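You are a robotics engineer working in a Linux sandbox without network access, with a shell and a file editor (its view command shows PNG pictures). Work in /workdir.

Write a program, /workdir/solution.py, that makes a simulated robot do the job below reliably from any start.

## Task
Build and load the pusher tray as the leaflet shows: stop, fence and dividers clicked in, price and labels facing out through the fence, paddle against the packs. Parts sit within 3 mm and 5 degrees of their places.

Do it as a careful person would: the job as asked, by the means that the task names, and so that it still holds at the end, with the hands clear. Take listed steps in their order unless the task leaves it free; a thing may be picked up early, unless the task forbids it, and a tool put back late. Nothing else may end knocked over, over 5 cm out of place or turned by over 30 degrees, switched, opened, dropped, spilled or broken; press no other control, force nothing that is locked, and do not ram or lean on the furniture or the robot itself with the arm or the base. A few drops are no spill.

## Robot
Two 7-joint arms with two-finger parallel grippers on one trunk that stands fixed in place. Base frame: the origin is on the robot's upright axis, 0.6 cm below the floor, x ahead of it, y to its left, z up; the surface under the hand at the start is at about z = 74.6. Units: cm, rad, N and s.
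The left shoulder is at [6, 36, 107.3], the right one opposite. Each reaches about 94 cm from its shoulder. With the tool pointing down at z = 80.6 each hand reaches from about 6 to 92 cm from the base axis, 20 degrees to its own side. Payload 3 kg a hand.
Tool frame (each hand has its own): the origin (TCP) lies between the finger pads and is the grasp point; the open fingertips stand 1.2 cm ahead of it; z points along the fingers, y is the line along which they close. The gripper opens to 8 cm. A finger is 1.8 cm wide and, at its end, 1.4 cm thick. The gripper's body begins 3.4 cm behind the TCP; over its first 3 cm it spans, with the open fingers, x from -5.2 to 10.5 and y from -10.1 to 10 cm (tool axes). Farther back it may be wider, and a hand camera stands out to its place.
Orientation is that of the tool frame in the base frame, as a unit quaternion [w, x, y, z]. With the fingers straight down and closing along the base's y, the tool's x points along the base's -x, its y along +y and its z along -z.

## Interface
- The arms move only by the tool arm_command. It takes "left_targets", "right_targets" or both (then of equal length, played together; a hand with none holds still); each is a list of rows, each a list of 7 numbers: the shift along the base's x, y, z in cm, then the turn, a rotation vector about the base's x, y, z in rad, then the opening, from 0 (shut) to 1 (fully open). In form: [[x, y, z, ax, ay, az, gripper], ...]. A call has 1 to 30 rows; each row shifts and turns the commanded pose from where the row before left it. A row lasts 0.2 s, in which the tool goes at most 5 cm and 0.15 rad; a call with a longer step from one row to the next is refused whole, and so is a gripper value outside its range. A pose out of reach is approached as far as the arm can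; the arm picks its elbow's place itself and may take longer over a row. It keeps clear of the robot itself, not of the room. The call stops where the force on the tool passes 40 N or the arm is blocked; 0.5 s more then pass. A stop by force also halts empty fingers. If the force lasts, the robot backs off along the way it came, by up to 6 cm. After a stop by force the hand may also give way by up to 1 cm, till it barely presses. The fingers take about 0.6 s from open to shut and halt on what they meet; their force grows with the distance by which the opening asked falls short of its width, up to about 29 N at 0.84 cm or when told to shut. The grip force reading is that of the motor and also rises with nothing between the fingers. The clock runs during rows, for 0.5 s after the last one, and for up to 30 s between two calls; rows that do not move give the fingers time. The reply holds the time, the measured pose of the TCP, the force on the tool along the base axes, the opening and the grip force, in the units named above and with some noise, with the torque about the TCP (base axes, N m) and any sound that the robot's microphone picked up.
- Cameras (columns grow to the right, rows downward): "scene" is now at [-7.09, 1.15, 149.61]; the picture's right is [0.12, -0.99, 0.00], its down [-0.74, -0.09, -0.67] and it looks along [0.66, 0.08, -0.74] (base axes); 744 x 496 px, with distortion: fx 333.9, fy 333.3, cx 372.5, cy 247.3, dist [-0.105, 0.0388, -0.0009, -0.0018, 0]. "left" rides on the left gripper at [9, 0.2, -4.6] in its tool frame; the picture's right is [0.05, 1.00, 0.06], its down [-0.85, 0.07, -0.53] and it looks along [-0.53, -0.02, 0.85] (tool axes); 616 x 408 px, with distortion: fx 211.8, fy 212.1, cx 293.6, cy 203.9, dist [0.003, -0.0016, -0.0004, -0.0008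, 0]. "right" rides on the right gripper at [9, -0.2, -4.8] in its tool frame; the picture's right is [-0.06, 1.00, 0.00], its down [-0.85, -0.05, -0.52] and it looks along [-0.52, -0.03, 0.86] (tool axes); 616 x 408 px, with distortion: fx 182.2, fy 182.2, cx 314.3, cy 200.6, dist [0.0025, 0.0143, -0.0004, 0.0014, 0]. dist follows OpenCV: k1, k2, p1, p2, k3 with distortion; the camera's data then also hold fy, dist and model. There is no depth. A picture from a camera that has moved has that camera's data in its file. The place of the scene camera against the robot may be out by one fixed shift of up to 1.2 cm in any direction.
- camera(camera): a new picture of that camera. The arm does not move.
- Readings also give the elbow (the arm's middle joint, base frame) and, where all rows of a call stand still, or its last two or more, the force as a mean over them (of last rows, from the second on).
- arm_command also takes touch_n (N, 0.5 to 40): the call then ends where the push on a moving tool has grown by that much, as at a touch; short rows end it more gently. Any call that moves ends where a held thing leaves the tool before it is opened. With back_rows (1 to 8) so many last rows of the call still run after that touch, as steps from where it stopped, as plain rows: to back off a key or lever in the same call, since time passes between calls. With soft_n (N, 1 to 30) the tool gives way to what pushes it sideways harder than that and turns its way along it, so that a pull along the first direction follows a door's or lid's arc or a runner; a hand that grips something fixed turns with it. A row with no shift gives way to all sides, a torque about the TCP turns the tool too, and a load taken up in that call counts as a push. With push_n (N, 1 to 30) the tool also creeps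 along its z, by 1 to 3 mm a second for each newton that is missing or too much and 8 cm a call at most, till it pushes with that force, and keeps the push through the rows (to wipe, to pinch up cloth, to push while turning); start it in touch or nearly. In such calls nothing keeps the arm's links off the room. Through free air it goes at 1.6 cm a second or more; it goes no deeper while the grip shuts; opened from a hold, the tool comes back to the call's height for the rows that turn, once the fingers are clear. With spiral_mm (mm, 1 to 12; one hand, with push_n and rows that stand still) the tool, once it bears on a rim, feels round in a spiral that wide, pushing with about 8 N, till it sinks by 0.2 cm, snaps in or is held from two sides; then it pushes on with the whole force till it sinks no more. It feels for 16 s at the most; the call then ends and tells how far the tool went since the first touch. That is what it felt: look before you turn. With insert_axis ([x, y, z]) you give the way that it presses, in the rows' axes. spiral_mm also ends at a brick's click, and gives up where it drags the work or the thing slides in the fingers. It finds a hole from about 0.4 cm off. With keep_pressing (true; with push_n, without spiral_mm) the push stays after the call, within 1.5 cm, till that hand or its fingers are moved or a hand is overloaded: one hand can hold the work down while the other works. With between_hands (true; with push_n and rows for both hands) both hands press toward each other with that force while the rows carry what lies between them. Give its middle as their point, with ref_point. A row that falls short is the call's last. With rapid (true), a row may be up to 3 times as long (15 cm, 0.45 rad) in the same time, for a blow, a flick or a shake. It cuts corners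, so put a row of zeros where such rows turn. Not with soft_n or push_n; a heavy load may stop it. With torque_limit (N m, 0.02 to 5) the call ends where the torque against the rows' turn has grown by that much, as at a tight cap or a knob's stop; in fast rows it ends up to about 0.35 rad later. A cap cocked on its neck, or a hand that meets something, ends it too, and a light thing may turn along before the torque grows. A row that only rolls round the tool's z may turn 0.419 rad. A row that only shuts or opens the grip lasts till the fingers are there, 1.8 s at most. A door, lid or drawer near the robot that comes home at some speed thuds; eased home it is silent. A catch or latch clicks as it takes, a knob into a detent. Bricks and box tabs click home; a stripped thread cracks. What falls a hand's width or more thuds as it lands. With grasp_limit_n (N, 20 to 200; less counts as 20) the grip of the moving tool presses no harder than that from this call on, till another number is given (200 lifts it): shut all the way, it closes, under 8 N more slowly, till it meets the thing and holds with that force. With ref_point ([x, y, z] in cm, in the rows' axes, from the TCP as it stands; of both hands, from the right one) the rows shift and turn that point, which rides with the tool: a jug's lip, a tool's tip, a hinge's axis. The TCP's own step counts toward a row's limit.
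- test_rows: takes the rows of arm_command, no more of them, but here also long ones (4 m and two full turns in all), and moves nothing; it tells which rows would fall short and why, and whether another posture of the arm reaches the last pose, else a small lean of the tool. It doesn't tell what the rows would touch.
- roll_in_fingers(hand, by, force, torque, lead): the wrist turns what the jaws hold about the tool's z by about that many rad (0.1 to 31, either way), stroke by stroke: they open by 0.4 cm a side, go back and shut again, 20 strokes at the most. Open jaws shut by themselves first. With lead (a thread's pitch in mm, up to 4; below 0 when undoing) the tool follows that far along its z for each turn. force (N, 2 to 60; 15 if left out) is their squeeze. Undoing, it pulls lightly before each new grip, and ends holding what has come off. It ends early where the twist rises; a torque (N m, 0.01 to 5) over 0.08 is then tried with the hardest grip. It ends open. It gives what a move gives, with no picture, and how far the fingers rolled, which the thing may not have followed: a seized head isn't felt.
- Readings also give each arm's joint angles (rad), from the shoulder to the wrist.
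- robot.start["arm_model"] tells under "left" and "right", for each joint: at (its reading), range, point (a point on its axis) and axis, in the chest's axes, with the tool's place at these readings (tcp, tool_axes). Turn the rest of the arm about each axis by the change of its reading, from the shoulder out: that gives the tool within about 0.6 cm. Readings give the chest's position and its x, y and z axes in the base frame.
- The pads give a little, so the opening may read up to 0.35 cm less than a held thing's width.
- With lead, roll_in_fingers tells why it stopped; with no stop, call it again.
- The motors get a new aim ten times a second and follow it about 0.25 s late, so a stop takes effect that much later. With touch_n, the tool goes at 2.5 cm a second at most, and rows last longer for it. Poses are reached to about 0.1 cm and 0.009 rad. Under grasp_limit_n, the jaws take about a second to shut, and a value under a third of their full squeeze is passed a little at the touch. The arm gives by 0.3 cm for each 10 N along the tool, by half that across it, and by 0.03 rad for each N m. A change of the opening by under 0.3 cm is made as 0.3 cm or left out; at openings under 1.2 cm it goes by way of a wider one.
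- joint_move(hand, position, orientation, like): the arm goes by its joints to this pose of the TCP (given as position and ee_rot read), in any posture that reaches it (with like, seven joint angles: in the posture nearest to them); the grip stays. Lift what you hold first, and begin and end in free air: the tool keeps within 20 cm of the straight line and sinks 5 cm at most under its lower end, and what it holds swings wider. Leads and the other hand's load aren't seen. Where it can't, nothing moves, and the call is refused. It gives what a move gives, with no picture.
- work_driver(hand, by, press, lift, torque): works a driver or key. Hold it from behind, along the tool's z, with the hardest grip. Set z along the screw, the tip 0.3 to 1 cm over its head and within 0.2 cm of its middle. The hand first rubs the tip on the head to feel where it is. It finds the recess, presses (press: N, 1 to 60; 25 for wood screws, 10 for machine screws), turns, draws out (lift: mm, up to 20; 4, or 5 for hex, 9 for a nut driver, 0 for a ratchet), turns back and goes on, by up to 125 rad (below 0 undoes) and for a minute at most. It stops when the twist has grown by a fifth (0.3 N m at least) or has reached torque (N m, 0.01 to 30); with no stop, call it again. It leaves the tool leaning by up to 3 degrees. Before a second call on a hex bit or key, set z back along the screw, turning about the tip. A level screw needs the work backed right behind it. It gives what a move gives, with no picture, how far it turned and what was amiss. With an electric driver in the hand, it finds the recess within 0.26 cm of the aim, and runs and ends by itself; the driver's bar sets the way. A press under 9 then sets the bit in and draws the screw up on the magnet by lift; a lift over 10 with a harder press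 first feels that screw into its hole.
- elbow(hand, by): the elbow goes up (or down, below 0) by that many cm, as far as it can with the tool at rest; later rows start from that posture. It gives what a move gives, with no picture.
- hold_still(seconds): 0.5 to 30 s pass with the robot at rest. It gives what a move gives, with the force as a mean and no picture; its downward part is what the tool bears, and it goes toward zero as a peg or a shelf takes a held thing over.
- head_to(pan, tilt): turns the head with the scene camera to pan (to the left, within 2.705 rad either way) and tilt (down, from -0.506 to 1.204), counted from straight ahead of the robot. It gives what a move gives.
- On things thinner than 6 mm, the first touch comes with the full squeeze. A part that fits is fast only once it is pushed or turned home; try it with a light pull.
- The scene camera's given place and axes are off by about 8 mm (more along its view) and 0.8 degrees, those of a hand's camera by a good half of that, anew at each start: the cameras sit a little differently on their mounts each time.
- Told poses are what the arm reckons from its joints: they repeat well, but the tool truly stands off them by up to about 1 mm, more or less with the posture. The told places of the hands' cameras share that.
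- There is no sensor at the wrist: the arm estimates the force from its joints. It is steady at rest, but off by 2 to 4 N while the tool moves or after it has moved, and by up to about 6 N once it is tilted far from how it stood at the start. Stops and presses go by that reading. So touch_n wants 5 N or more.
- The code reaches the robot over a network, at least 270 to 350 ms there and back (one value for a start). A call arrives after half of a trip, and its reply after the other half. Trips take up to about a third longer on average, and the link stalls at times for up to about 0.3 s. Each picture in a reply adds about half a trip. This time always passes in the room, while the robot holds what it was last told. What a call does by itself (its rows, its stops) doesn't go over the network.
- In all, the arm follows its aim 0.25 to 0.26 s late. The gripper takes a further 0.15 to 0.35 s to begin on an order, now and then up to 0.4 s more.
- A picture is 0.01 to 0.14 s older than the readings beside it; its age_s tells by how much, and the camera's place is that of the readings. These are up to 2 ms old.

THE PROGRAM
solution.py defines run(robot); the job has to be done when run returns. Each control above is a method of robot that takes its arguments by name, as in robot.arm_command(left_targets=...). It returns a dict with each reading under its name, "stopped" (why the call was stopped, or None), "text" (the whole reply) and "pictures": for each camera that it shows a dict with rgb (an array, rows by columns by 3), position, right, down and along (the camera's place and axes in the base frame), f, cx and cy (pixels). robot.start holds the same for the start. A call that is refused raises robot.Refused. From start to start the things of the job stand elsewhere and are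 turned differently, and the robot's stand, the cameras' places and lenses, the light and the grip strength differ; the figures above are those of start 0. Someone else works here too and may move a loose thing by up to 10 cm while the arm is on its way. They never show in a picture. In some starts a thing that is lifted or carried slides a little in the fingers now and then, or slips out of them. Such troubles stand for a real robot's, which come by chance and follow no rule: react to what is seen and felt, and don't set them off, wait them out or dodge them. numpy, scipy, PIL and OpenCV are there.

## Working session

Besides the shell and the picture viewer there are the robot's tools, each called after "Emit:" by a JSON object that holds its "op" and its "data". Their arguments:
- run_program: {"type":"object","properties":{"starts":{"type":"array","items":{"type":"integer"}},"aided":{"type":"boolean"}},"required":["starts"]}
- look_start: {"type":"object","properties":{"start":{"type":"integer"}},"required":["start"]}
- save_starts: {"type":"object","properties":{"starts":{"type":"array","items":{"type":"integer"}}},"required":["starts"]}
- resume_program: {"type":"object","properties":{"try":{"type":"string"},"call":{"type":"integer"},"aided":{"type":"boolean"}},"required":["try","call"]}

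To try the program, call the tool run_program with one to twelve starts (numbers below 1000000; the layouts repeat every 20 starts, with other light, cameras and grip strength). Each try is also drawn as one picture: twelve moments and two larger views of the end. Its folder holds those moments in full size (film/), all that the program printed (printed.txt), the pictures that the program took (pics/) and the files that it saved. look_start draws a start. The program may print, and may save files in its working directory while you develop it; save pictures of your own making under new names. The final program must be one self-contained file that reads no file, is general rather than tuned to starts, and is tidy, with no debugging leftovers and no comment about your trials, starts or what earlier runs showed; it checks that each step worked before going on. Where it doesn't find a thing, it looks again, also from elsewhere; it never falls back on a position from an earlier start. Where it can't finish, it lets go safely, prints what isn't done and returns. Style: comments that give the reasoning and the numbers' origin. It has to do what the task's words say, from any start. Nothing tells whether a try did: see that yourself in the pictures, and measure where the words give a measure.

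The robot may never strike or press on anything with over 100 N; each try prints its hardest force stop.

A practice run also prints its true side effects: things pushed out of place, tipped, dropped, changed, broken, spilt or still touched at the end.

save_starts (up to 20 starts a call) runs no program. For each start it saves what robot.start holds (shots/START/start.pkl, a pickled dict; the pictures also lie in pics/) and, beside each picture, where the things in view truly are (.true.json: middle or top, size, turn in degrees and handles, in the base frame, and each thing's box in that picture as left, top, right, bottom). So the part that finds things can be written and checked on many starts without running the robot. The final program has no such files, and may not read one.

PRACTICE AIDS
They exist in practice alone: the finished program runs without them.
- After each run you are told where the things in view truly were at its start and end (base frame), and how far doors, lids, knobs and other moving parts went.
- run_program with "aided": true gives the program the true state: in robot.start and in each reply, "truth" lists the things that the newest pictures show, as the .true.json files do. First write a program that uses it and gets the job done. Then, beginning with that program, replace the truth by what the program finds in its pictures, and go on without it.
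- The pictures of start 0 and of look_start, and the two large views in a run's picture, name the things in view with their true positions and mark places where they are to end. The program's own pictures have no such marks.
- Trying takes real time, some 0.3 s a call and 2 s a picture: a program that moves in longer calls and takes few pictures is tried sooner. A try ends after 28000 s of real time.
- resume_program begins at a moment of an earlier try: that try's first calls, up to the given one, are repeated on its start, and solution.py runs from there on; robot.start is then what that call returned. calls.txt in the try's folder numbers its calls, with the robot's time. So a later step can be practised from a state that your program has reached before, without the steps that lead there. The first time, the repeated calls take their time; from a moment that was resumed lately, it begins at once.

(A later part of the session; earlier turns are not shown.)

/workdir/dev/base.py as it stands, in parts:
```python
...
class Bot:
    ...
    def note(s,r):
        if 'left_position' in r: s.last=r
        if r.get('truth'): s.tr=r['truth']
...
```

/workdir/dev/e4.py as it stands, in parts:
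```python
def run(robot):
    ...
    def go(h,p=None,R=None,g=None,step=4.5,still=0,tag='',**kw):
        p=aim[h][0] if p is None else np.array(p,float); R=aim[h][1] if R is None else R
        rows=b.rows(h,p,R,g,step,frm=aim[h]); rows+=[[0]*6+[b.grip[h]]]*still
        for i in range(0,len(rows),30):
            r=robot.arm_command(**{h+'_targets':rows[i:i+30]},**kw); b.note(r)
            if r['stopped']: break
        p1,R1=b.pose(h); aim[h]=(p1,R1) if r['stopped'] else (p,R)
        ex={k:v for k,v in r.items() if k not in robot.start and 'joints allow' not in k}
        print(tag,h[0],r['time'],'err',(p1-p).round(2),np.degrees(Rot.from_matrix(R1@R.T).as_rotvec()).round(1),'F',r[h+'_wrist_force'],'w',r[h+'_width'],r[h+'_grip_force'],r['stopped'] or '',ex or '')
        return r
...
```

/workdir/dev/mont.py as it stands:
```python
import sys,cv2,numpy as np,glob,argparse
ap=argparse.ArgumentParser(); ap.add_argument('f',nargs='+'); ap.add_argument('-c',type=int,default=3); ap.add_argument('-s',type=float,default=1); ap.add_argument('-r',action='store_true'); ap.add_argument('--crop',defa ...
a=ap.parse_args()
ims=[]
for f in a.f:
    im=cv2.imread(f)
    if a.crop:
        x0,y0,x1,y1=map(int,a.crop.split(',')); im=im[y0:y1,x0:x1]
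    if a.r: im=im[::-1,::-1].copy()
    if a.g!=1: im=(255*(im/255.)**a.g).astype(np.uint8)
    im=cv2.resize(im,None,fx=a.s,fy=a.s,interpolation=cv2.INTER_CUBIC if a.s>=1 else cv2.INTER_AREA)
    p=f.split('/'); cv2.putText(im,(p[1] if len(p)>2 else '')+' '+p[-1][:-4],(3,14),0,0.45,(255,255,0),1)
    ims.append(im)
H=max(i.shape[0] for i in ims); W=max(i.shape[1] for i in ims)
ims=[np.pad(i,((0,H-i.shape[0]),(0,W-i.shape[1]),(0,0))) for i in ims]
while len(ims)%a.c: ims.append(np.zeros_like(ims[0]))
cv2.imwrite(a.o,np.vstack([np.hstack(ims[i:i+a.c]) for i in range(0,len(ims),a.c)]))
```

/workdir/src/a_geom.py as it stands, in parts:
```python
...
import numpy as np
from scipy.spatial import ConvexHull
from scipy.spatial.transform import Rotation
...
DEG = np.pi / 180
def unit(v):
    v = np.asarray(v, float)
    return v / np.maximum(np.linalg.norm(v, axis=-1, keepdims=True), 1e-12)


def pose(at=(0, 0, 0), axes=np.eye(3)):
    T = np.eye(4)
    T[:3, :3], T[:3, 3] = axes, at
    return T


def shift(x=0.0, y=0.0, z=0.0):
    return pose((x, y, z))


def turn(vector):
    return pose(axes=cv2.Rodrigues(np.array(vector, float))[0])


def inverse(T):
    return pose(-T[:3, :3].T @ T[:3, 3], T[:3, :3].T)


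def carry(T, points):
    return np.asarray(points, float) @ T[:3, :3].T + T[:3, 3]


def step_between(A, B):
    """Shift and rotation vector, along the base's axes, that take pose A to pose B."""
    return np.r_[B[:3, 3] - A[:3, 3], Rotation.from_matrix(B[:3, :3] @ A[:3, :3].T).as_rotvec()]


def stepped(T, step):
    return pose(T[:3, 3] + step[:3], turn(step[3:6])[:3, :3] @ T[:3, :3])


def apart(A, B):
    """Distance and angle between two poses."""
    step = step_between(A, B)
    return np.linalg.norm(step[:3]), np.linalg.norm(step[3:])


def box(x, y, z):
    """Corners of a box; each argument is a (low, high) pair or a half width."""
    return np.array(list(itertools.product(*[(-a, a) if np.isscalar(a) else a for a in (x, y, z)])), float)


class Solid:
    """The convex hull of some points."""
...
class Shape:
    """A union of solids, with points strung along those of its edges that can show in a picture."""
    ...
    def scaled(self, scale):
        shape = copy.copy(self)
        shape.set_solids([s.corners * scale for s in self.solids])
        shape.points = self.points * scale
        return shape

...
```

View /workdir/tmp/m.png

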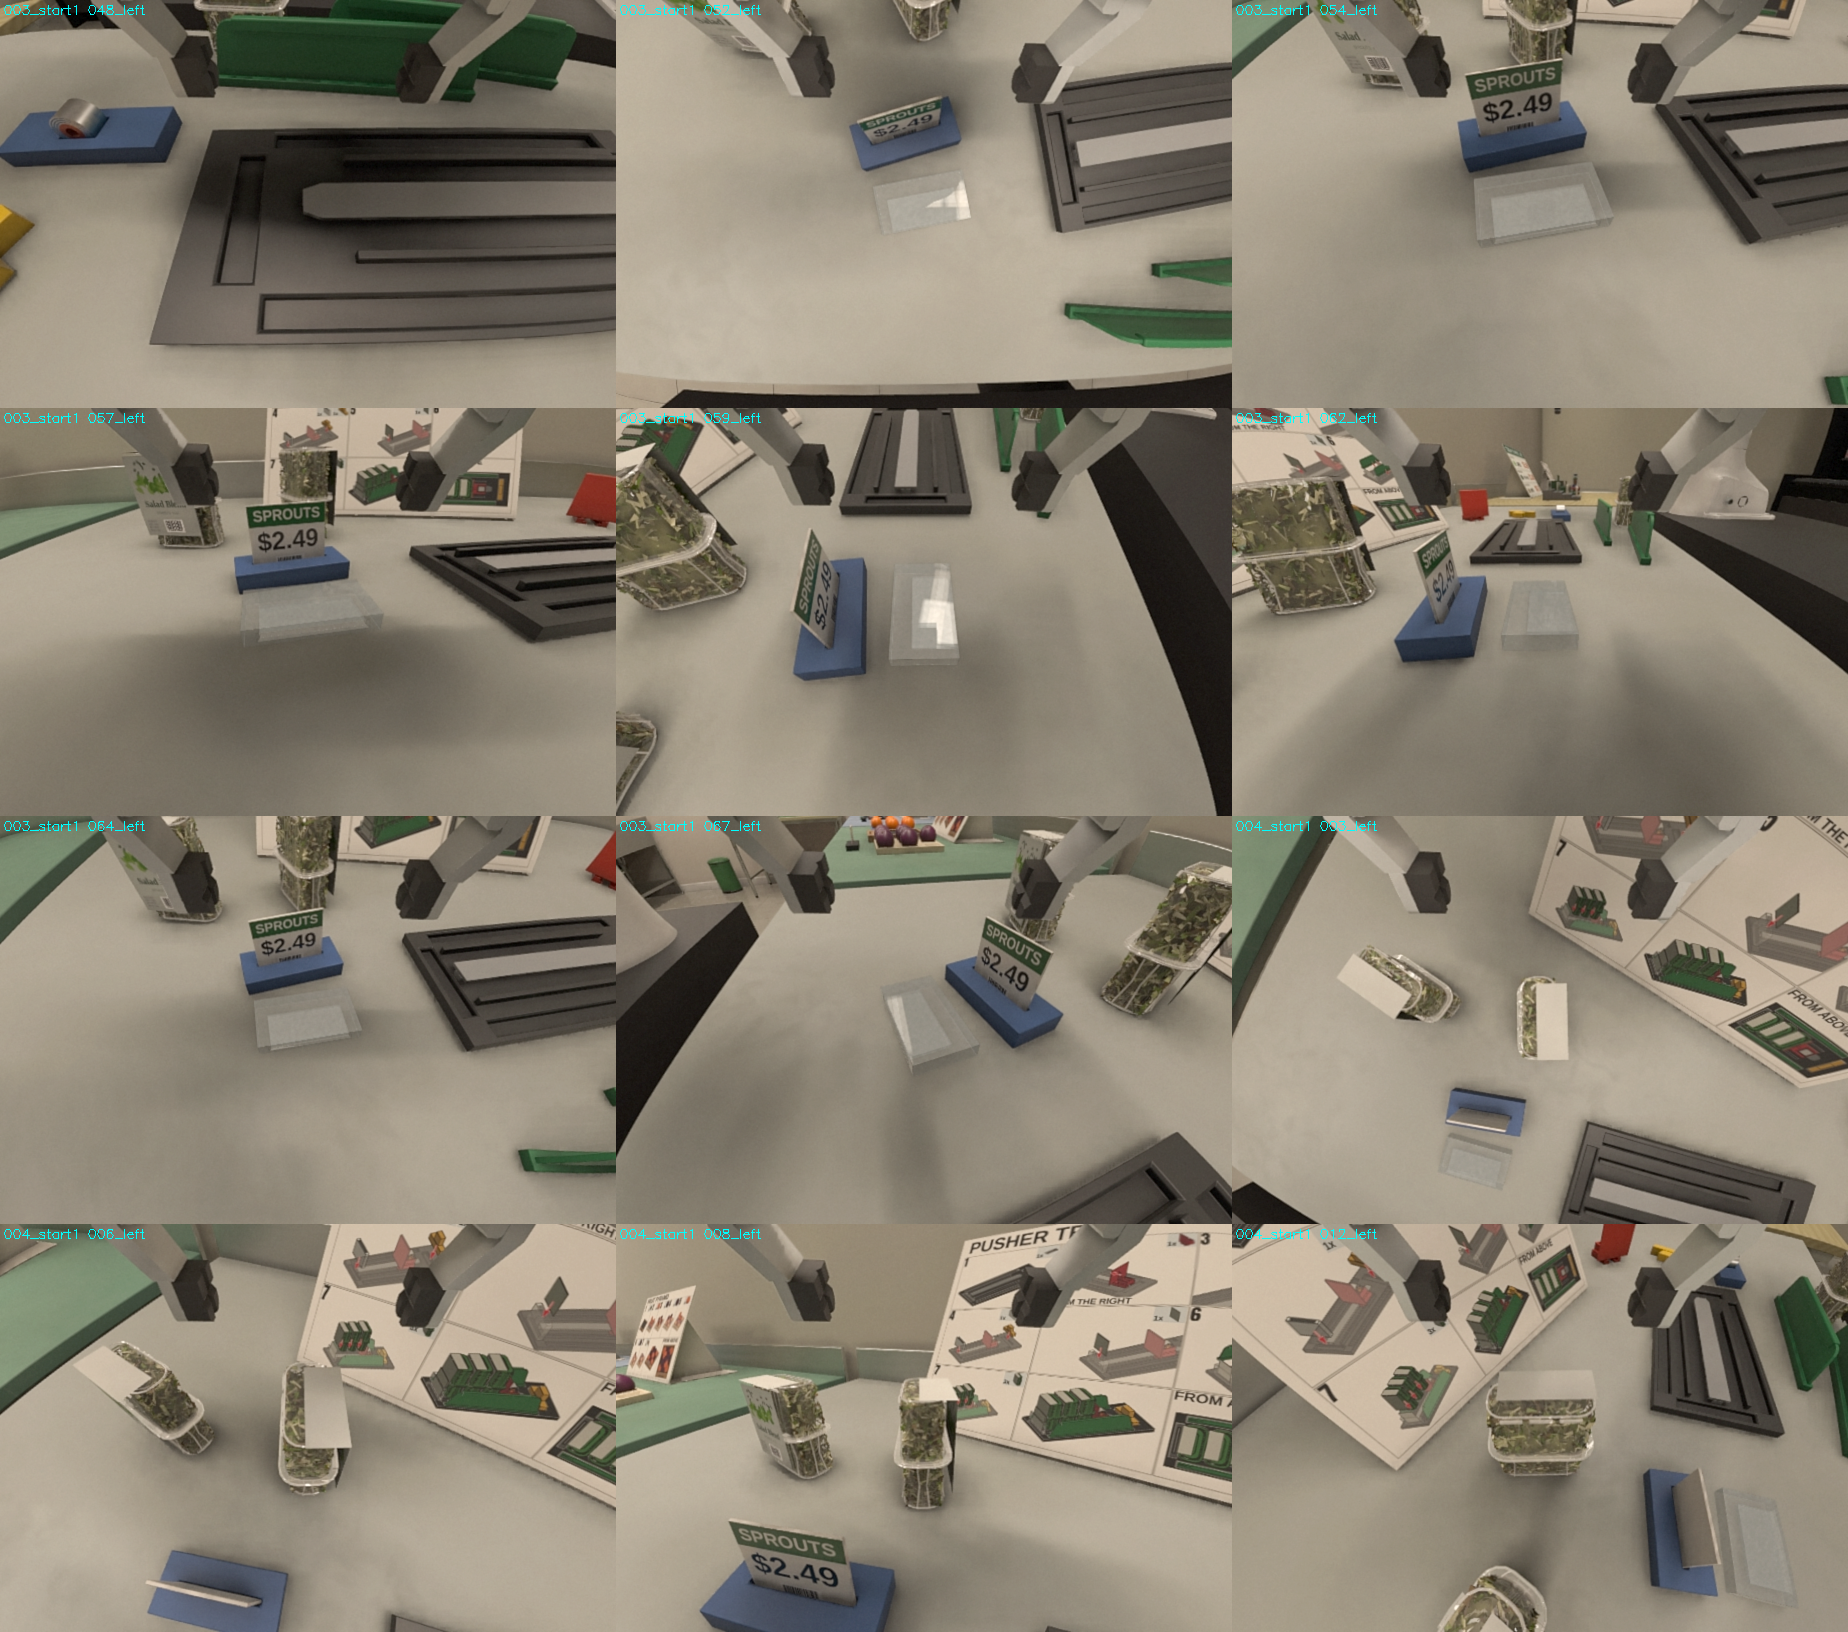

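```bash
cd /workdir && cat > src/b_parts.py <<'EOF'
# ---------------------------------------------------------------------------------------------
# The kit. Sizes are those of a kit whose track is 30 cm long; all of its parts grow and shrink
# together, so one scale, measured on the track, fits them to the kit on the table. Each part's
# frame has z up as in the finished tray.
# ---------------------------------------------------------------------------------------------

ONE_WAY = [np.eye(4)]
TWO_WAYS = [np.eye(4), turn(np.pi * Z)]


class Kind:
    """A sort of thing.

    body: the solids that it fills. look: those whose edges show, if they differ.
    ways: the turns that leave it as good as before.
    pinches: where the fingers can take it, as (point, closing axis, width).
    """

    def __init__(self, name, colour, body, look=None, ways=ONE_WAY, pinches=(), spacing=0.3):
        self.name, self.colour, self.ways, self.pinches = name, colour, ways, pinches
        self.body = Shape(body, spacing)
        self.look = Shape(look, spacing) if look else self.body
        self.rests = list(self.ways_to_rest())

    def ways_to_rest(self):
        """Poses on a level top at z = 0: one for each face of the hull under the centre of mass."""
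        solids = self.body.solids
        centre = np.average([s.corners.mean(axis=0) for s in solids], 0, [s.volume for s in solids])
        hull, found = Solid(self.body.corners), []
        for i in np.argsort(hull.normals[:, 2]):
            down, offset = hull.normals[i], hull.offsets[i]
            foot = centre - down * (down @ centre + offset)
            steady = np.delete(hull.normals @ foot + hull.offsets, i).max() < -0.15
            if steady and not any(carry(way, down) @ old > 0.99 for way in self.ways for old in found):
                found.append(down)
                along = unit(np.cross(Y if abs(down[1]) < 0.7 else Z, -down))
                yield shift(z=-offset) @ pose(axes=[along, np.cross(-down, along), -down])


def rail(z):
    """The rail's head, tapered at its rear end."""
    outline = [(-12.9, 1.1), (7.5, 1.1), (8.5, 0.7)]
    return [(x, side * y, height) for x, y in outline for side in (-1, 1) for height in z]


def rounded(x, y, cut, z):
    """A box with its upright edges cut off."""
    return np.vstack([box(x, y - cut, z), box(x - cut, y, z)])


SLAB = box(15, 6.6, (0.2, 1.2))
TRACK = Kind("track", "dark",
             [box(15, 6.6, (0, 1.2)), box((-12.9, 6), 3.2, (1.2, 1.95)), rail((1.2, 1.95))],
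             [SLAB, rail((1.65, 1.95))])
PADDLE = Kind("paddle", "red",
              [box((-2.5, -2.1), 3.6, (1.0, 7.2)), box(2.5, 2, (0, 1.2)), box((-0.9, 2.5), 1.5, (1.2, 2.4))],
              pinches=[((-2.3, 0, 6.4), X, 0.4), ((-2.3, 2.6, 5), X, 0.4), ((-2.3, -2.6, 5), X, 0.4),
                       ((1.0, 0, 0.9), Y, 4.0)])
SPRING = Kind("spring", "steel", [box(1.3, 1, 1.3)],
              [[(1.3 * np.cos(a), y, 1.3 * np.sin(a)) for a in np.arange(20) * 18 * DEG for y in (-1, 1)]],
              ways=[way @ turn(k * 90 * DEG * Y) for way in TWO_WAYS for k in range(4)],
              pinches=[((0, 0, 1.25), Y, 2.0), ((0, 0.6, 0), X, 2.6), ((0, -0.6, 0), X, 2.6)])
FENCE = Kind("fence", "clear", [box(0.6, 4, (0, 4.4))], ways=TWO_WAYS,
             pinches=[((0, y, 3.4), X, 1.2) for y in (-1, 0, 1)]
             + [((x, y, 2.2), Z, 4.4) for x in (-1, 1) for y in (-3, -1.5, 0, 1.5, 3)])
STOP = Kind("stop", "yellow", [box(0.8, 4, (0, 1.4)), box(0.8, 1.6, (1.4, 3.4))], ways=TWO_WAYS,
            pinches=[((x, 0, 3.0), Y, 3.2) for x in (-0.82, 0, 0.82)] + [((0, 0, 2.8), X, 1.6)])
CARD = Kind("price card", "green", [box(3, 0.1, (0, 5.4))], pinches=[((0, 0, 4.7), Y, 0.2)])
DIVIDER = Kind("divider", "green",
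               [box(11.5, 0.6, (0, 0.8)), box(8.6, 0.3, (4.5, 5.4)),
                np.vstack([box(11, 0.2, (0.8, 1)), box(10, 0.2, (1, 4.6)), box(9.2, 0.2, (1, 5.3))])],
               ways=TWO_WAYS, pinches=[((x, 0, 5.1), Y, 0.6) for x in (0, -3, 3)], spacing=0.4)
PACK = Kind("pack", "leaves", [box(4.25, 2.3, (0, 9.5))],
            [rounded(3.5, 1.6, 0.5, (0, 9.4)), box((-3.65, 2.9), (-2.4, 0.15), (9.45, 9.5)),
             box((-3.65, 2.9), (-2.35, -2.3), (1.4, 9.45))],
            pinches=[((0, 0, 9.1), Y, 4.6)])
SPRING_HOLDER = Kind("spring holder", "blue", [box(6, 2.2, (0, 1.6))], ways=TWO_WAYS)
CARD_HOLDER = Kind("card holder", "blue", [box(4.5, 2, (0, 1.6))], ways=TWO_WAYS)
# The leaflet is a card that leans back by 30 degrees; its origin is the middle of its lower edge.
PAGE = carry(turn(30 * DEG * Y), box((0, 0.2), 19.6, (0.1, 29)))
LEAFLET = Kind("leaflet", "paper", [np.vstack([PAGE, box((0, 18.3), 19.9, (0, 0.3))])], [PAGE], spacing=1.0)


class Thing:
    """One thing on the table, in a hand or in the tray."""

    def __init__(self, kind, scale, at):
        self.kind, self.pose = kind, at
        self.resize(scale)

    def resize(self, scale):
        self.scale = scale
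        self.body, self.look = self.kind.body.scaled(scale), self.kind.look.scaled(scale)

    def moved(self, at):
        other = copy.copy(self)
        other.pose = at
        return other

    def sized(self, T):
        """A pose given for the nominal kit, for this kit."""
        return pose(T[:3, 3] * self.scale, T[:3, :3])

    @property
    def middle(self):
        return carry(self.pose, self.body.middle)

    def gap(self, points):
        return self.body.gap(carry(inverse(self.pose), points))
EOF
cat > src/d_arm.py <<'EOF'
# ---------------------------------------------------------------------------------------------
# The arms
# ---------------------------------------------------------------------------------------------

OPEN = 8.0                      # the gripper's full opening
ROW_CM, ROW_RAD, ROWS = 4.8, 0.145, 30      # just under what arm_command takes


def beads(*strings):
    """Balls (x, y, z, radius) that overlap along each (from, to, radius)."""
    return np.array([(*centre, radius) for a, b, radius in strings
                     for centre in np.linspace(a, b, 1 + int(np.ceil(np.linalg.norm(np.subtract(b, a))
                                                                     / max(radius, 0.9))))])


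# The hand as balls in the tool frame; a finger's y counts from its pad.
FINGER = beads(*[((x, 0.3, z), (x, 1.1, z), 0.3) for x in (-0.63, 0, 0.63) for z in (0.93, 0.2)],
               ((0, 0.95, -0.6), (0, 0.95, -0.6), 0.95), ((0, 1.2, -1.7), (0, 1.5, -2.8), 1.15))
HAND = beads(((0, -8.5, -5.4), (0, 8.5, -5.4), 2.1), ((0, -7.5, -9), (0, 7.5, -9), 3.0),       # body
             *[((x, -0.7, z), (x, 0.7, z), 0.7) for x, z in ((-4.6, -5.1), (-4.6, -7.5))],      # rear block
             ((-3.8, 0, -6), (-3.8, 0, -6.8), 1.4),
             *[((x, -0.7, z), (x, 0.7, z), 0.7) for x, z in ((8.55, -5.4), (9.9, -6.8))],       # camera
             ((8.3, 0, -5.9), (9.1, 0, -6.9), 1.2), ((7, 0, -7.6), (4, 0, -8.7), 1.4),
             ((0, 0, -13), (0, 0, -27), 4.7), ((0, -6.8, -13.5), (0, 6.8, -13.5), 2.6))         # wrist


class Trouble(Exception):
    """A step did not go as planned."""


class Arm:
    """One arm: its model, its latest readings and its moves."""

    def __init__(self, robot, name, listen):
        self.robot, self.name, self.listen = robot, name, listen
        self.side = 1 if name == "left" else -1
        model = robot.start["arm_model"][name]
        chest = pose(robot.start["chest position"], np.transpose(robot.start["chest axes"]))
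        self.zero = np.array(model["at"])
        self.low, self.high = np.transpose(model["range"])
        self.points, self.axes = carry(chest, model["point"]), unit(model["axis"]) @ chest[:3, :3].T
        self.tool = chest @ pose(model["tcp"], Rotation.from_matrix(np.transpose(model["tool_axes"])).as_matrix())
        self.shoulder = self.points[0]
        self.read(robot.start)
        self.aim, self.opening = self.pose, self.width      # what was last commanded
        self.load = self.hold = None                        # the thing held, and its pose in the tool frame

    def read(self, reply):
        w, x, y, z = reply[self.name + "_ee_rot"]
        self.pose = pose(reply[self.name + "_position"], Rotation.from_quat([x, y, z, w]).as_matrix())
        self.joints = np.array(reply[self.name + "_joint angles"])
        self.width = reply[self.name + "_width"]
        self.force = np.array(reply.get(self.name + "_mean force", reply[self.name + "_wrist_force"]))

    def forward(self, joints):
        """Tool poses, and each joint's point and axis, for rows of joint angles."""
        T = np.tile(np.eye(4), (len(joints), 1, 1))
        points, axes = [], []
        for point, axis, angle in zip(self.points, self.axes, (joints - self.zero).T):
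            points.append(T[:, :3, :3] @ point + T[:, :3, 3])
            axes.append(T[:, :3, :3] @ axis)
            T[:, :3, :3] = T[:, :3, :3] @ Rotation.from_rotvec(np.outer(angle, axis)).as_matrix()
            T[:, :3, 3] = points[-1] - T[:, :3, :3] @ point
        return T @ self.tool, np.stack(points, axis=1), np.stack(axes, axis=1)

    def postures(self, tools, joints=None):
        """Joint angles for tool poses, elbow up as the arm prefers it, and how strained they are.

        The strain is near 0 in an easy posture, 1 and more near a joint's end, a straight elbow
        or a straight wrist, and infinite out of reach.
        """
        tools = np.array(tools).reshape(-1, 4, 4)
        middle = (self.low + self.high) / 2
        if joints is None:
            joints = np.tile([0, 0.3, 0, 2.0, 0, 0.85, middle[6]], (len(tools), 1))
            out = tools[:, :3, 3] - 20 * tools[:, :3, 2] - self.shoulder
            joints[:, 0] = np.arctan2(out[:, 1], out[:, 0]) * self.axes[0, 2]
            now, _, axes = self.forward(joints)
            twist = Rotation.from_matrix(tools[:, :3, :3] @ now[:, :3, :3].transpose(0, 2, 1)).as_quat()
            joints[:, 6] += 2 * np.arctan2((twist[:, :3] * axes[:, 6]).sum(axis=1), twist[:, 3])
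        for bias in [0.03] * 7 + [0] * 5:
            now, points, axes = self.forward(joints)
            # 30 cm weigh as much as one radian.
            miss = np.c_[(tools - now)[:, :3, 3] / 30,
                         Rotation.from_matrix(tools[:, :3, :3] @ now[:, :3, :3].transpose(0, 2, 1)).as_rotvec()]
            J = np.concatenate([np.cross(axes, now[:, None, :3, 3] - points) / 30, axes], axis=2)
            pull = bias * np.array([0, 0, 1, 0, 0.05, 0, 0])
            step = np.linalg.solve(J @ J.transpose(0, 2, 1) + np.diag(pull + 0.003 + bias),
                                   J @ miss[..., None] - (pull * joints)[..., None])[..., 0]
            joints = joints + step / np.maximum(1, abs(step).max(axis=1, keepdims=True) / 0.6)
            joints[:, 6] = (joints[:, 6] - middle[6] + np.pi) % (2 * np.pi) - np.pi + middle[6]
        spare = np.minimum(joints - self.low, self.high - joints).min(axis=1)
        strain = (np.maximum(0, 1.3 - spare / 0.4) ** 2 + np.maximum(0, 2.6 - joints[:, 3] / 0.4) ** 2
                  + np.maximum(0, 1 - joints[:, 5] / 0.35) ** 2 + (joints[:, 4] / 1.5) ** 4)
        return joints, np.where((np.linalg.norm(miss, axis=1) < 0.004) & (spare > 0.06), strain, np.inf)

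    def balls(self, tools, joints, width):
        """Centres (pose by ball) and radii of balls that fill the hand and the arm."""
        finger = FINGER + [0, width / 2, 0, 0]
        hand = np.vstack([finger, finger * [1, -1, 1, 1], HAND])
        tools = np.array(tools).reshape(-1, 4, 4)
        points = self.forward(np.reshape(joints, (-1, 7)))[1]
        behind_wrist = tools[:, :3, 3] - 20.7 * tools[:, :3, 2]
        centres, radii = [hand[:, :3] @ tools[:, :3, :3].transpose(0, 2, 1) + tools[:, None, :3, 3]], [hand[:, 3]]
        for a, b, count, radius in ((behind_wrist, points[:, 5], 3, 5.5), (points[:, 5], points[:, 3], 8, 8.0),
                                    (points[:, 3], points[:, 1], 5, 9.0)):
            centres.append(np.linspace(a, b, count, axis=1))
            radii.append(np.full(count, radius))
        return np.concatenate(centres, axis=1), np.concatenate(radii)

    def rows(self, poses, pace):
        rows, last = [], self.aim
        for goal in poses:
            step = step_between(last, goal)
            length = max(np.linalg.norm(step[:3]) / ROW_CM, np.linalg.norm(step[3:]) / ROW_RAD)
            count = max(1, int(np.ceil(length / pace)))
            rows += [[*map(float, step / count), float(np.clip(self.opening / OPEN, 0, 1))]] * count
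            last = goal
        return rows

    def can_follow(self, poses):
        """Ask the robot whether it reaches all along these poses."""
        try:
            reply = self.robot.test_rows(**{self.name + "_targets": self.rows(poses, np.inf)})
        except self.robot.Refused:
            return False
        return "every row is in reach" in reply["text"]

    def go(self, *poses, pace=1.0, **options):
        """Move through the poses at that share of full speed. Tells why it stopped early, if it did."""
        rows = self.rows(poses, pace)
        for first in range(0, len(rows), ROWS):
            reply = self.robot.arm_command(**{self.name + "_targets": rows[first:first + ROWS]}, **options)
            self.listen(reply)
            if reply["stopped"]:
                self.aim = self.pose
                return reply["stopped"]
        self.aim = poses[-1]
        return None

    def set_opening(self, opening, **options):
        self.opening = opening
        return self.go(self.aim, **options)
EOF
cat > src/e_room.py <<'EOF'
# ---------------------------------------------------------------------------------------------
# Keeping clear
# ---------------------------------------------------------------------------------------------

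FAR = 6.0           # gaps wider than this are all alike
PASSING = 2.2       # gap kept at speed: the arm lags behind its aim and rounds corners


class Room:
    """What is known to be in the way: the table, the things on it and the two arms."""

    def __init__(self, arms, table):
        self.arms, self.table = arms, table
        self.things = []
        self.unseen = 11.0      # until the table is surveyed, anything as tall as a pack may be anywhere

    def other(self, arm):
        return self.arms[self.arms[0] is arm]

    def of_kind(self, kind):
        return [thing for thing in self.things if thing.kind is kind]

    def gaps_to(self, things, centres, radii):
        """For each row of balls, its least gap to the things."""
        gaps = np.full(centres.shape[:2], FAR)
        radii = np.broadcast_to(radii, gaps.shape)
        for thing in things:
            local = carry(inverse(thing.pose), centres)
            near = np.maximum(thing.body.low - local, local - thing.body.high).max(axis=2) - radii < FAR
            if near.any():
                gaps[near] = np.minimum(gaps[near], thing.body.gap(local[near]) - radii[near])
        return gaps.min(axis=1)

    def clearance(self, arm, tools, joints, width, ignore=(), alone=False):
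        """Least gaps of the arm at each tool pose: to things and the other arm, and to the table."""
        centres, radii = arm.balls(tools, joints, width)
        gaps = self.gaps_to([t for t in self.things if t is not arm.load and t not in ignore], centres, radii)
        if not alone:
            other = self.other(arm)
            theirs, sizes = other.balls(other.pose, other.joints, other.width)
            mine, big = radii > 0.9, sizes > 0.9
            between = cdist(centres[:, mine].reshape(-1, 3), theirs[0, big]) - sizes[big]
            # The robot holds its arms apart by itself and would fall short; leave it 2 cm more.
            gaps = np.minimum(gaps, (between.min(axis=1).reshape(len(gaps), -1) - radii[mine]).min(axis=1) - 2)
        return gaps, (centres[..., 2] - radii).min(axis=1) - self.table - self.unseen

    def passing_gaps(self, arm, tools, joints):
        """Least gaps of the arm, with what it holds, to everything else."""
        gaps = np.minimum(*self.clearance(arm, tools, joints, max(arm.width, arm.opening)))
        if arm.load:
            points = np.array([carry(T @ arm.hold, arm.load.body.points[::3]) for T in tools])
            others = [t for t in self.things if t is not arm.load]
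            gaps = np.min([gaps, self.gaps_to(others, points, 0), points[..., 2].min(axis=1) - self.table], axis=0)
        return gaps

    def routes(self, arm, goal):
        """Clear ways from the arm's aim to the goal, lowest first: up, across and down.

        The tool turns as it would if each joint went straight to its new angle, which takes the
        wrist round the way that its end stops allow.
        """
        start = arm.aim
        last, strain = arm.postures(goal)
        if np.isinf(strain[0]):
            return
        share = np.linspace(0, 1, 2 + int(abs(last[0] - arm.joints).max() / 0.9) | 1)[:, None]
        seeds = arm.joints + share * (last - arm.joints)
        across = arm.forward(seeds)[0]
        across[0], across[-1] = start, goal
        line = start[:3, 3] + share * (goal - start)[:3, 3]
        at_ends = self.passing_gaps(arm, [start, goal], seeds[[0, -1]])
        top = max(start[2, 3], goal[2, 3])
        for height, bend in [(-np.inf, 0)] + [(top + up, bend) for up in (0, 4, 8, 13, 20, 28) for bend in (0, 14, -10)]:
            across[:, :3, 3] = line - bend * np.sin(np.pi * share) * X
            across[:, 2, 3] = np.maximum(line[:, 2], height)
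            keys, key_seeds = [start, *across.copy(), goal], np.vstack([seeds[0], seeds, seeds[-1]])
            tools, joints = [], []
            for A, B, a, b in zip(keys, keys[1:], key_seeds, key_seeds[1:]):
                distance, angle = apart(A, B)
                for part in np.linspace(0, 1, 2 + int(distance / 2.5 + angle / 0.2))[1:]:
                    tools.append(stepped(A, part * step_between(A, B)))
                    joints.append(a + part * (b - a))
            joints, strain = arm.postures(tools, np.array(joints))
            # Near its ends, a way need be no freer than the end itself.
            wanted = np.min([np.minimum(PASSING, gap - 0.15 + 0.15 * np.linalg.norm((tools - end)[:, :3, 3], axis=1))
                             for gap, end in zip(at_ends, (start, goal))], axis=0)
            if np.isfinite(strain[2:]).all() and (self.passing_gaps(arm, tools, joints) >= wanted).all():
                yield keys[1:]

    def travel(self, arm, goal, then=()):
        """Take the arm to the goal, if the robot reaches that and the poses meant to follow."""
        for route in itertools.islice(self.routes(arm, goal), 3):
            if arm.can_follow([*route, *then]):
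                # A repeated pose is a row at rest, which lets the arm catch up at a corner.
                stopped = arm.go(route[0], *route[:-1], *route[-2:], pace=0.7 if arm.load else 1.0)
                distance, angle = apart(arm.pose, goal)
                if stopped or distance > 1 or angle > 3 * DEG:
                    arm.aim = arm.pose
                    raise Trouble(stopped or f"the {arm.name} arm fell short")
                return True
        return False
EOF
sed -i 's/^from scipy.spatial import ConvexHull$/from scipy.spatial import ConvexHull\nfrom scipy.spatial.distance import cdist/' src/a_geom.py
cat > dev/lib.py <<'EOF'
# dev helpers: load the sources, truth -> things
import glob,json,pickle,sys,time,os
for _f in sorted(glob.glob('/workdir/src/*.py')): exec(compile(open(_f).read(),_f,'exec'))
exec(open('/workdir/dev/truth.py').read())
np.set_printoptions(precision=2,suppress=True,linewidth=170)
EOF
cat > dev/truth.py <<'EOF'
NAMES={'pusher track':TRACK,'pusher paddle':PADDLE,'coil spring':SPRING,'sprout price card':CARD,'slim sprout pack':PACK,'rear stop':STOP,'clear fence':FENCE,'lane divider':DIVIDER,'spring holder':SPRING_HOLDER,'card holder':CARD_HOLDER,'leaflet':LEAFLET}
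def true_things(tr):
    t=[a for a in tr if a['name']=='pusher track'][0]; s=t['size'][0]/30; z=float(np.mean([a['foot_top_z'][0] for a in tr if a['name'] in NAMES and a['name'] not in('coil spring','sprout price card')]))
    out=[]
    for a in tr:
        if a['name'] not in NAMES: continue
        k=NAMES[a['name']]; R=turn(a['yaw']*DEG*Z); sc=s
        if k is LEAFLET:
            sc=a['size'][0]/39.8; R=turn((a['yaw']+90)*DEG*Z)
        if k in(FENCE,STOP) and a['tilt']>45: R=R@turn(90*DEG*Y)
        if k is SPRING: R=turn(a['yaw']*DEG*Z)
        th=Thing(k,sc,R); th.pose=pose(np.array(a['centre'])-R[:3,:3]@th.body.middle,R[:3,:3]); th.raw=a
        out.append(th)
    return out,s,z
EOF
cat > tmp/t1.py <<'EOF'
exec(open('/workdir/dev/lib.py').read())
for k in NAMES.values(): print(k.name,len(k.look.points),[ (r[2,:3].round(2).tolist(),round(r[2,3],2)) for r in k.rests])
class R: start=pickle.load(open('shots/1/start.pkl','rb'))
a=Arm(R,'right',None)
for n in range(0,20,3):
    d=pickle.load(open(f'shots/{n}/start.pkl','rb')); a.read(d); t=time.time(); q,s=a.postures(a.pose); print(a.joints,q[0],s,round(time.time()-t,4))
print(len(FINGER),len(HAND))
for n in range(20):
    tr=json.load(open(f'shots/{n}/pics/000_scene.true.json'))['things']
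    print(n,[(a['name'][-5:],a['yaw'],a['tilt'],a['box']) for a in tr if a['name'] in('clear fence','rear stop')]) if n<3 else 0
EOF
time python tmp/t1.py
```

```text
track 900 [([0.0, 0.0, 1.0], np.float64(0.0)), ([1.0, 0.0, 0.0], np.float64(15.0)), ([0.0, -1.0, 0.0], np.float64(6.6)), ([0.0, 1.0, 0.0], np.float64(6.6)), ([-1.0, 0.0, 0.0], np.float64(15.0)), ([0.0, 0.0, -1.0], np.float64(1.95))]
paddle 348 [([0.0, 0.0, 1.0], np.float64(0.0)), ([1.0, 0.0, 0.0], np.float64(2.5)), ([-0.33, 0.94, 0.0], np.float64(2.71)), ([-0.33, -0.94, 0.0], np.float64(2.71)), ([-1.0, 0.0, 0.0], np.float64(2.5)), ([-0.72, 0.0, -0.69], np.float64(3.47))]
spring 160 [([0.0, 0.0, 1.0], np.float64(1.3)), ([0.0, 1.0, 0.0], np.float64(1.0))]
price card 152 [([0.0, 1.0, 0.0], np.float64(0.1)), ([0.0, -1.0, 0.0], np.float64(0.1))]
pack 676 [([0.0, 0.0, 1.0], np.float64(0.0)), ([1.0, 0.0, 0.0], np.float64(4.25)), ([0.0, 1.0, 0.0], np.float64(2.3)), ([0.0, -1.0, 0.0], np.float64(2.3)), ([-1.0, 0.0, 0.0], np.float64(4.25)), ([0.0, 0.0, -1.0], np.float64(9.5))]
stop 184 [([0.0, 0.0, 1.0], np.float64(0.0)), ([1.0, 0.0, 0.0], np.float64(0.8)), ([0.0, 0.0, -1.0], np.float64(3.4))]
fence 176 [([0.0, 0.0, 1.0], np.float64(0.0)), ([1.0, 0.0, 0.0], np.float64(0.6)), ([0.0, 1.0, 0.0], np.float64(4.0)), ([0.0, 0.0, -1.0], np.float64(4.4))]
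divider 588 [([0.0, 0.0, 1.0], np.float64(0.0)), ([0.0, 0.0, -1.0], np.float64(5.4))]
spring holder 236 [([0.0, 0.0, 1.0], np.float64(0.0)), ([1.0, 0.0, 0.0], np.float64(6.0)), ([0.0, 1.0, 0.0], np.float64(2.2)), ([0.0, 0.0, -1.0], np.float64(1.6))]
card holder 192 [([0.0, 0.0, 1.0], np.float64(0.0)), ([1.0, 0.0, 0.0], np.float64(4.5)), ([0.0, 1.0, 0.0], np.float64(2.0)), ([0.0, 0.0, -1.0], np.float64(1.6))]
leaflet 268 [([-0.0, 0.0, 1.0], np.float64(0.01)), ([-0.99, 0.0, -0.15], np.float64(18.15)), ([0.86, 0.0, -0.5], np.float64(0.15))]
[ 0.09 -0.04  0.08  2.21  0.01  0.98  0.17] [ 0.18 -0.05 -0.    2.21  0.    0.98  0.18] [0.] 0.0033
[ 0.16 -0.14  0.1   2.44  0.02  0.84  0.24] [ 0.25 -0.14 -0.    2.44  0.    0.84  0.25] [0.] 0.003
[ 0.2   0.09  0.1   2.19 -0.01  0.86  0.3 ] [ 0.29  0.09 -0.    2.19  0.    0.86  0.29] [0.] 0.003
[ 0.14 -0.12  0.1   2.3   0.01  0.96  0.23] [ 0.24 -0.12 -0.    2.3   0.    0.96  0.24] [0.] 0.0029
[-0.27 -0.35  0.03  2.62  0.01  0.87 -0.25] [-0.24 -0.35 -0.    2.62  0.    0.87 -0.24] [0.07] 0.0028
[ 0.16  0.2   0.08  1.96 -0.02  0.99  0.25] [ 0.23  0.2  -0.    1.96 -0.    0.99  0.23] [0.] 0.0028
[ 0.02 -0.06  0.04  2.26  0.    0.95  0.06] [ 0.06 -0.06  0.    2.26  0.    0.95  0.06] [0.] 0.0033
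15 48
0 [(' stop', -10.0, 90, [482, 206, 507, 219]), ('fence', -92.0, 90, [301, 267, 325, 295])]
1 [(' stop', 73.0, 90, [550, 219, 570, 248]), ('fence', 10.0, 90, [314, 249, 352, 270])]
2 [(' stop', 111.0, 90, [471, 213, 490, 231]), ('fence', -59.0, 90, [308, 267, 334, 293])]
real	0m0.582s
user	0m0.640s
sys	0m0.055s
```

```bash
cd /workdir && head -12 runs/005_start1/calls.txt | cut -c1-250; cat runs/005_start1/pics/007_right.json; ls runs/005_start1; python - <<'EOF'
import json,glob
import numpy as np
for n in range(20):
    T={}
    for f in glob.glob(f'shots/{n}/pics/*.true.json'):
        for a in json.load(open(f))['things']: T[(a['name'],tuple(a['centre']))]=a
    tr=[a for a in T.values() if a['name']=='pusher track']
    if not tr: print(n,'no track',len(T)); continue
    c=np.array(tr[0]['centre']); P=np.array([a['centre'] for a in T.values() if a['name']!='leaflet'])-c
    print(n,len(T),c[:2],'x',P[:,0].min().round(),P[:,0].max().round(),'y',P[:,1].min().round(),P[:,1].max().round())
EOF
```

```text
1 2.1 s arm_command
2 3.1 s arm_command
3 4.2 s arm_command
4 5.8 s arm_command
5 7.2 s arm_command
6 7.5 s camera
7 9.1 s arm_command
8 11.0 s arm_command
9 12.3 s arm_command
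10 12.7 s camera
11 14.4 s arm_command
12 15.4 s arm_command
{"position": [56.47, -31.49, 84.01], "right": [-0.7757, 0.631, -0.0124], "down": [0.5206, 0.651, 0.5524], "along": [0.3567, 0.422, -0.8334], "f": 195.9, "cx": 304.7, "cy": 200.0, "fy": 195.3, "dist": [-0.053, 0.0155, 0.0019, 0.0001, 0], "model": "radial", "age_s": 0.022}calls.txt
film
film.png
pics
printed.txt
solution.py
0 14 [60.4 -0.3] x -16.0 18.0 y -31.0 36.0
1 14 [44.3 -5.5] x -17.0 20.0 y -25.0 39.0
2 14 [ 55.9 -15.9] x -21.0 18.0 y -30.0 43.0
3 13 [72.9 -3.4] x -24.0 10.0 y -36.0 44.0
4 14 [57.  -1.7] x -20.0 18.0 y -39.0 37.0
5 13 [66.4 -9.7] x -24.0 15.0 y -34.0 45.0
6 14 [56.   1.2] x -22.0 4.0 y -37.0 39.0
7 14 [48.  -9.2] x -20.0 12.0 y -31.0 44.0
8 14 [51.4  3.5] x -17.0 23.0 y -46.0 37.0
9 14 [55.8  5.5] x -23.0 24.0 y -41.0 35.0
10 13 [64.5  7.7] x -18.0 12.0 y -44.0 38.0
11 14 [64.2 -1.2] x -28.0 17.0 y -40.0 29.0
12 14 [ 54.5 -18.4] x -18.0 29.0 y -37.0 34.0
13 14 [51.9 -7.4] x -19.0 13.0 y -38.0 37.0
14 14 [60.6  3.8] x -21.0 30.0 y -40.0 42.0
15 14 [52.3  8.5] x -20.0 9.0 y -44.0 41.0
16 14 [62.3 -0.7] x -20.0 18.0 y -35.0 47.0
17 14 [ 73.2 -13. ] x -23.0 14.0 y -45.0 48.0
18 14 [ 76.4 -10.8] x -23.0 4.0 y -32.0 43.0
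19 13 [62.3 -7.4] x -26.0 8.0 y -36.0 34.0
```

```bash
cd /workdir && python - <<'EOF'
s=open('src/b_parts.py').read()
s=s.replace('''            steady = np.delete(hull.normals @ foot + hull.offsets, i).max() < -0.15
''','''            slope = np.linalg.norm(np.cross(hull.normals, down), axis=1)
            steady = (hull.normals @ foot + hull.offsets < 1e-4 - 0.15 * slope).all()
''')
open('src/b_parts.py','w').write(s)
EOF
cat > src/c_vision.py <<'EOF'
class View:
    def __init__(self, picture, camera, balls):
        self.camera, self.balls = camera, balls
        axes = np.transpose([picture["right"], picture["down"], picture["along"]])
        self.told = pose(picture["position"], Rotation.from_matrix(axes).as_matrix())
EOF
cat > dev/rec.py <<'EOF'
import pickle, json, time, traceback
class Recorder:
    """dev only: logs every call and reply (pictures without pixels)"""
    def __init__(s,robot):
        s.r=robot; s.start=robot.start; s.Refused=robot.Refused; s.log=[('start',{},s.thin(robot.start))]; s.n=0; s.truth=robot.start.get('truth')
    def thin(s,r):
        r=dict(r); r['pictures']={k:{a:b for a,b in v.items() if a!='rgb'} for k,v in r.get('pictures',{}).items()}; return r
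    def __getattr__(s,name):
        f=getattr(s.r,name)
        def g(**kw):
            s.n+=1
            try: r=f(**kw)
            except s.Refused as e: s.log.append((name,kw,{'refused':str(e)})); raise
            s.log.append((name,kw,s.thin(r)))
            if r.get('truth'): s.truth=r['truth']
            return r
        return g
    def save(s): pickle.dump(s.log,open('log.pkl','wb'))
EOF
cat > dev/e5.py <<'EOF'
DOWN = pose(axes=np.diag([-1.0, 1, -1]))
def run(robot):
    robot=Recorder(robot)
    try: survey(robot)
    except Exception: traceback.print_exc(); print(traceback.format_exc())
    robot.save()
def survey(robot):
    arms=[]
    def listen(r):
        for a in arms: a.read(r)
    arms+= [Arm(robot,n,listen) for n in('left','right')]
    room=Room(arms,74.6)
    for a in arms: a.mount=inverse(a.pose)@View(robot.start['pictures'][a.name],None,None).told
    for a in arms:
        a.go(pose([min(a.pose[0,3],52),a.pose[1,3],112],DOWN[:3,:3]))
        print(room.travel(a,shift(38,62*a.side,110)@turn(a.side*.6*Z)@DOWN))
    robot.camera(camera='scene')
    tr=robot.truth; things,s,z=true_things(tr)
    room.things=[t for t in things if t.kind in(TRACK,LEAFLET)]; room.table=z
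    c=room.of_kind(TRACK)[0].pose[:3,3]
    def look(a,target,az,el,dist):
        out=target-a.shoulder; az=np.arctan2(out[1],out[0])+az*DEG*a.side
        for daz,de,dd in sorted(itertools.product((0,-20,20,-40,40),(0,-12,12,-24),(0,7,14)),key=lambda v:abs(v[0])/20+abs(v[1])/12+v[2]/8):
            A,E=az+daz*DEG,min(el+de,89)*DEG
            al=np.array([np.cos(E)*np.cos(A),np.cos(E)*np.sin(A),-np.sin(E)]); ri=np.array([-np.sin(A),np.cos(A),0])
            T=pose(target-al*(dist+dd),np.c_[ri,np.cross(al,ri),al])@inverse(a.mount)
            q,st=a.postures(T)
            if st[0]<1 and room.passing_gaps(a,[T],q)[0]>2.5:
                t=time.time(); ok=room.travel(a,T)
                if not ok or abs(q[0]-a.joints).max()>.3: print(a.name,daz,de,dd,ok,q[0].round(2),a.joints.round(2))
                if ok: robot.camera(camera=a.name); return
        print('no view')
    for a in arms:
        for az,el,d in((-55,60,30),(0,45,30),(10,80,28),(75,58,28)): look(a,c+Z,az,el,d)
        look(a,c+[-17,6*a.side,3],20,78,36)
        look(a,c+[14,30*a.side,3],0,65,36)
        look(a,c+[0,32*a.side,3],50,60,36)
        look(a,c+[-12,30*a.side,3],0,75,36)
        room.travel(a,shift(38,62*a.side,110)@turn(a.side*.6*Z)@DOWN)
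EOF
cat src/*.py dev/truth.py dev/rec.py dev/e5.py > solution.py
```

```text
(no output)
```

Emit:
{"op": "run_program", "data": {"starts": [3,7], "aided": true}}

```text
start 3: the program ran to its end; ended at 84 s after 59 calls; force stops 0; side effects: none; picture: runs/007_start3/film.png
truly, at the start (base frame, cm): pusher track middle [72.9, -3.4, 75.6], turned 102.0 degrees; pusher paddle middle [83.4, -32.8, 78.4], turned 178.0 degrees; coil spring middle [62.7, -25.3, 76.7], turned -81.0 degrees; sprout price card middle [79.2, 40.5, 77.9], turned 66.0 degrees; slim sprout pack middle [79.9, 24.1, 79.7], turned -103.0 degrees; slim sprout pack middle [70.6, 23.8, 79.7], turned 140.0 degrees; slim sprout pack middle [53.2, -30.7, 79.7], turned -132.0 degrees; rear stop middle [63.5, -39.6, 75.5], turned -93.0 degrees; clear fence middle [56.6, 22.9, 75.2], turned -40.0 degrees; lane divider middle [48.9, 7.1, 77.5], turned -88.0 degrees; lane divider middle [55.2, -4.2, 77.5], turned -90.0 degrees; spring holder middle [62.7, -25.3, 75.5], turned -82.0 degrees; card holder middle [79.4, 40.4, 75.5], turned 66.0 degrees
truly, at the end (base frame, cm): pusher track middle [72.9, -3.4, 75.6], turned 102.0 degrees; pusher paddle middle [83.4, -32.8, 78.4], turned 178.0 degrees; coil spring middle [62.7, -25.3, 76.7], turned -81.0 degrees; sprout price card middle [79.2, 40.5, 77.9], turned 66.0 degrees; slim sprout pack middle [79.9, 24.1, 79.7], turned -103.0 degrees; slim sprout pack middle [70.6, 23.8, 79.7], turned 140.0 degrees; slim sprout pack middle [53.2, -30.7, 79.7], turned -132.0 degrees; rear stop middle [63.5, -39.6, 75.5], turned -93.0 degrees; clear fence middle [56.6, 22.9, 75.2], turned -40.0 degrees; lane divider middle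 [48.9, 7.1, 77.5], turned -88.0 degrees; lane divider middle [55.2, -4.2, 77.5], turned -90.0 degrees
True
True
right 0 0 0 True [ 0.12  0.23 -0.    1.85 -0.01  1.06  0.92] [ 0.48  0.24 -0.38  1.85  0.09  1.06  0.86]
right 0 0 0 True [ 0.05  0.12 -0.    1.92 -0.    1.36 -0.07] [ 0.37  0.12 -0.33  1.92  0.04  1.35 -0.09]

start 7: the program ran to its end; ended at 87 s after 59 calls; force stops 0; side effects: none; picture: runs/007_start7/film.png
truly, at the start (base frame, cm): pusher track middle [48.0, -9.2, 74.1], turned -93.0 degrees; pusher paddle middle [51.7, -31.0, 76.8], turned 113.0 degrees; coil spring middle [40.5, -34.7, 75.2], turned 95.0 degrees; sprout price card middle [33.4, -34.8, 76.3], turned -68.0 degrees; slim sprout pack middle [55.5, 12.9, 78.0], turned 0.0 degrees; slim sprout pack middle [49.0, 22.0, 78.0], turned 23.0 degrees; slim sprout pack middle [57.9, 34.4, 78.0], turned -110.0 degrees; rear stop middle [32.6, 16.7, 74.0], turned -120.0 degrees; clear fence middle [60.3, -40.1, 73.7], turned 97.0 degrees; lane divider middle [28.0, -13.9, 75.9], turned -91.0 degrees; lane divider middle [32.4, -4.5, 75.9], turned -92.0 degrees; spring holder middle [40.5, -34.7, 74.0], turned -85.0 degrees; leaflet middle [71.5, -5.4, 85.5], turned -92.0 degrees; card holder middle [33.2, -34.8, 74.0], turned -68.0 degrees
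truly, at the end (base frame, cm): pusher track middle [48.0, -9.2, 74.1], turned -93.0 degrees; pusher paddle middle [51.7, -31.0, 76.8], turned 113.0 degrees; coil spring middle [40.5, -34.7, 75.2], turned 95.0 degrees; sprout price card middle [33.4, -34.8, 76.3], turned -68.0 degrees; slim sprout pack middle [55.5, 12.9, 78.0], turned 0.0 degrees; slim sprout pack middle [49.0, 22.0, 78.0], turned 23.0 degrees; slim sprout pack middle [57.9, 34.4, 78.0], turned -110.0 degrees; rear stop middle [32.6, 16.7, 74.0], turned -120.0 degrees; clear fence middle [60.3, -40.1, 73.7], turned 97.0 degrees; lane divider middle [28.0, -13.9, 75.9], turned -91.0 degrees; lane divider middle [32.4, -4.5, 75.9], turned -92.0 degrees; plum middle [43.5, 85.4, 76.1], turned -10.0 degrees; plum middle [50.3, 85.4, 76.1], turned 81.0 degrees
True
True
left 0 0 0 True [ 0.29  0.01 -0.    2.14 -0.06  1.12  0.04] [ 0.6   0.   -0.31  2.14 -0.06  1.12  0.03]
left 0 0 0 True [ 0.51 -0.5   0.    2.61 -0.05  1.33  0.03] [ 0.83 -0.52 -0.3   2.61 -0.17  1.35  0.16]
right 0 0 0 True [-0.07  0.01  0.    2.16  0.02  1.2  -0.01] [ 0.28  0.01 -0.35  2.16  0.02  1.2  -0.01]
right 0 0 0 True [-0.12 -0.55 -0.    2.68  0.01  1.42 -0.01] [ 0.28 -0.59 -0.38  2.67 -0.15  1.43  0.17]
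```

```bash
ls /workdir/runs
```

```text
002_start0
003_start1
004_start1
005_start1
007_start3
007_start7
```

```bash
cd /workdir && python dev/mont.py $(ls runs/007_start3/pics/*_left.png | tail -8) $(ls runs/007_start3/pics/*_right.png | tail -8) -r -c 4 -s 0.75 -g 0.9 -o tmp/m.png; python dev/mont.py $(ls runs/007_start3/pics/*_scene.png | tail -1) $(ls runs/007_start7/pics/*_scene.png | tail -1) -c 2 -o tmp/m2.png
```

```text
(no output)
```

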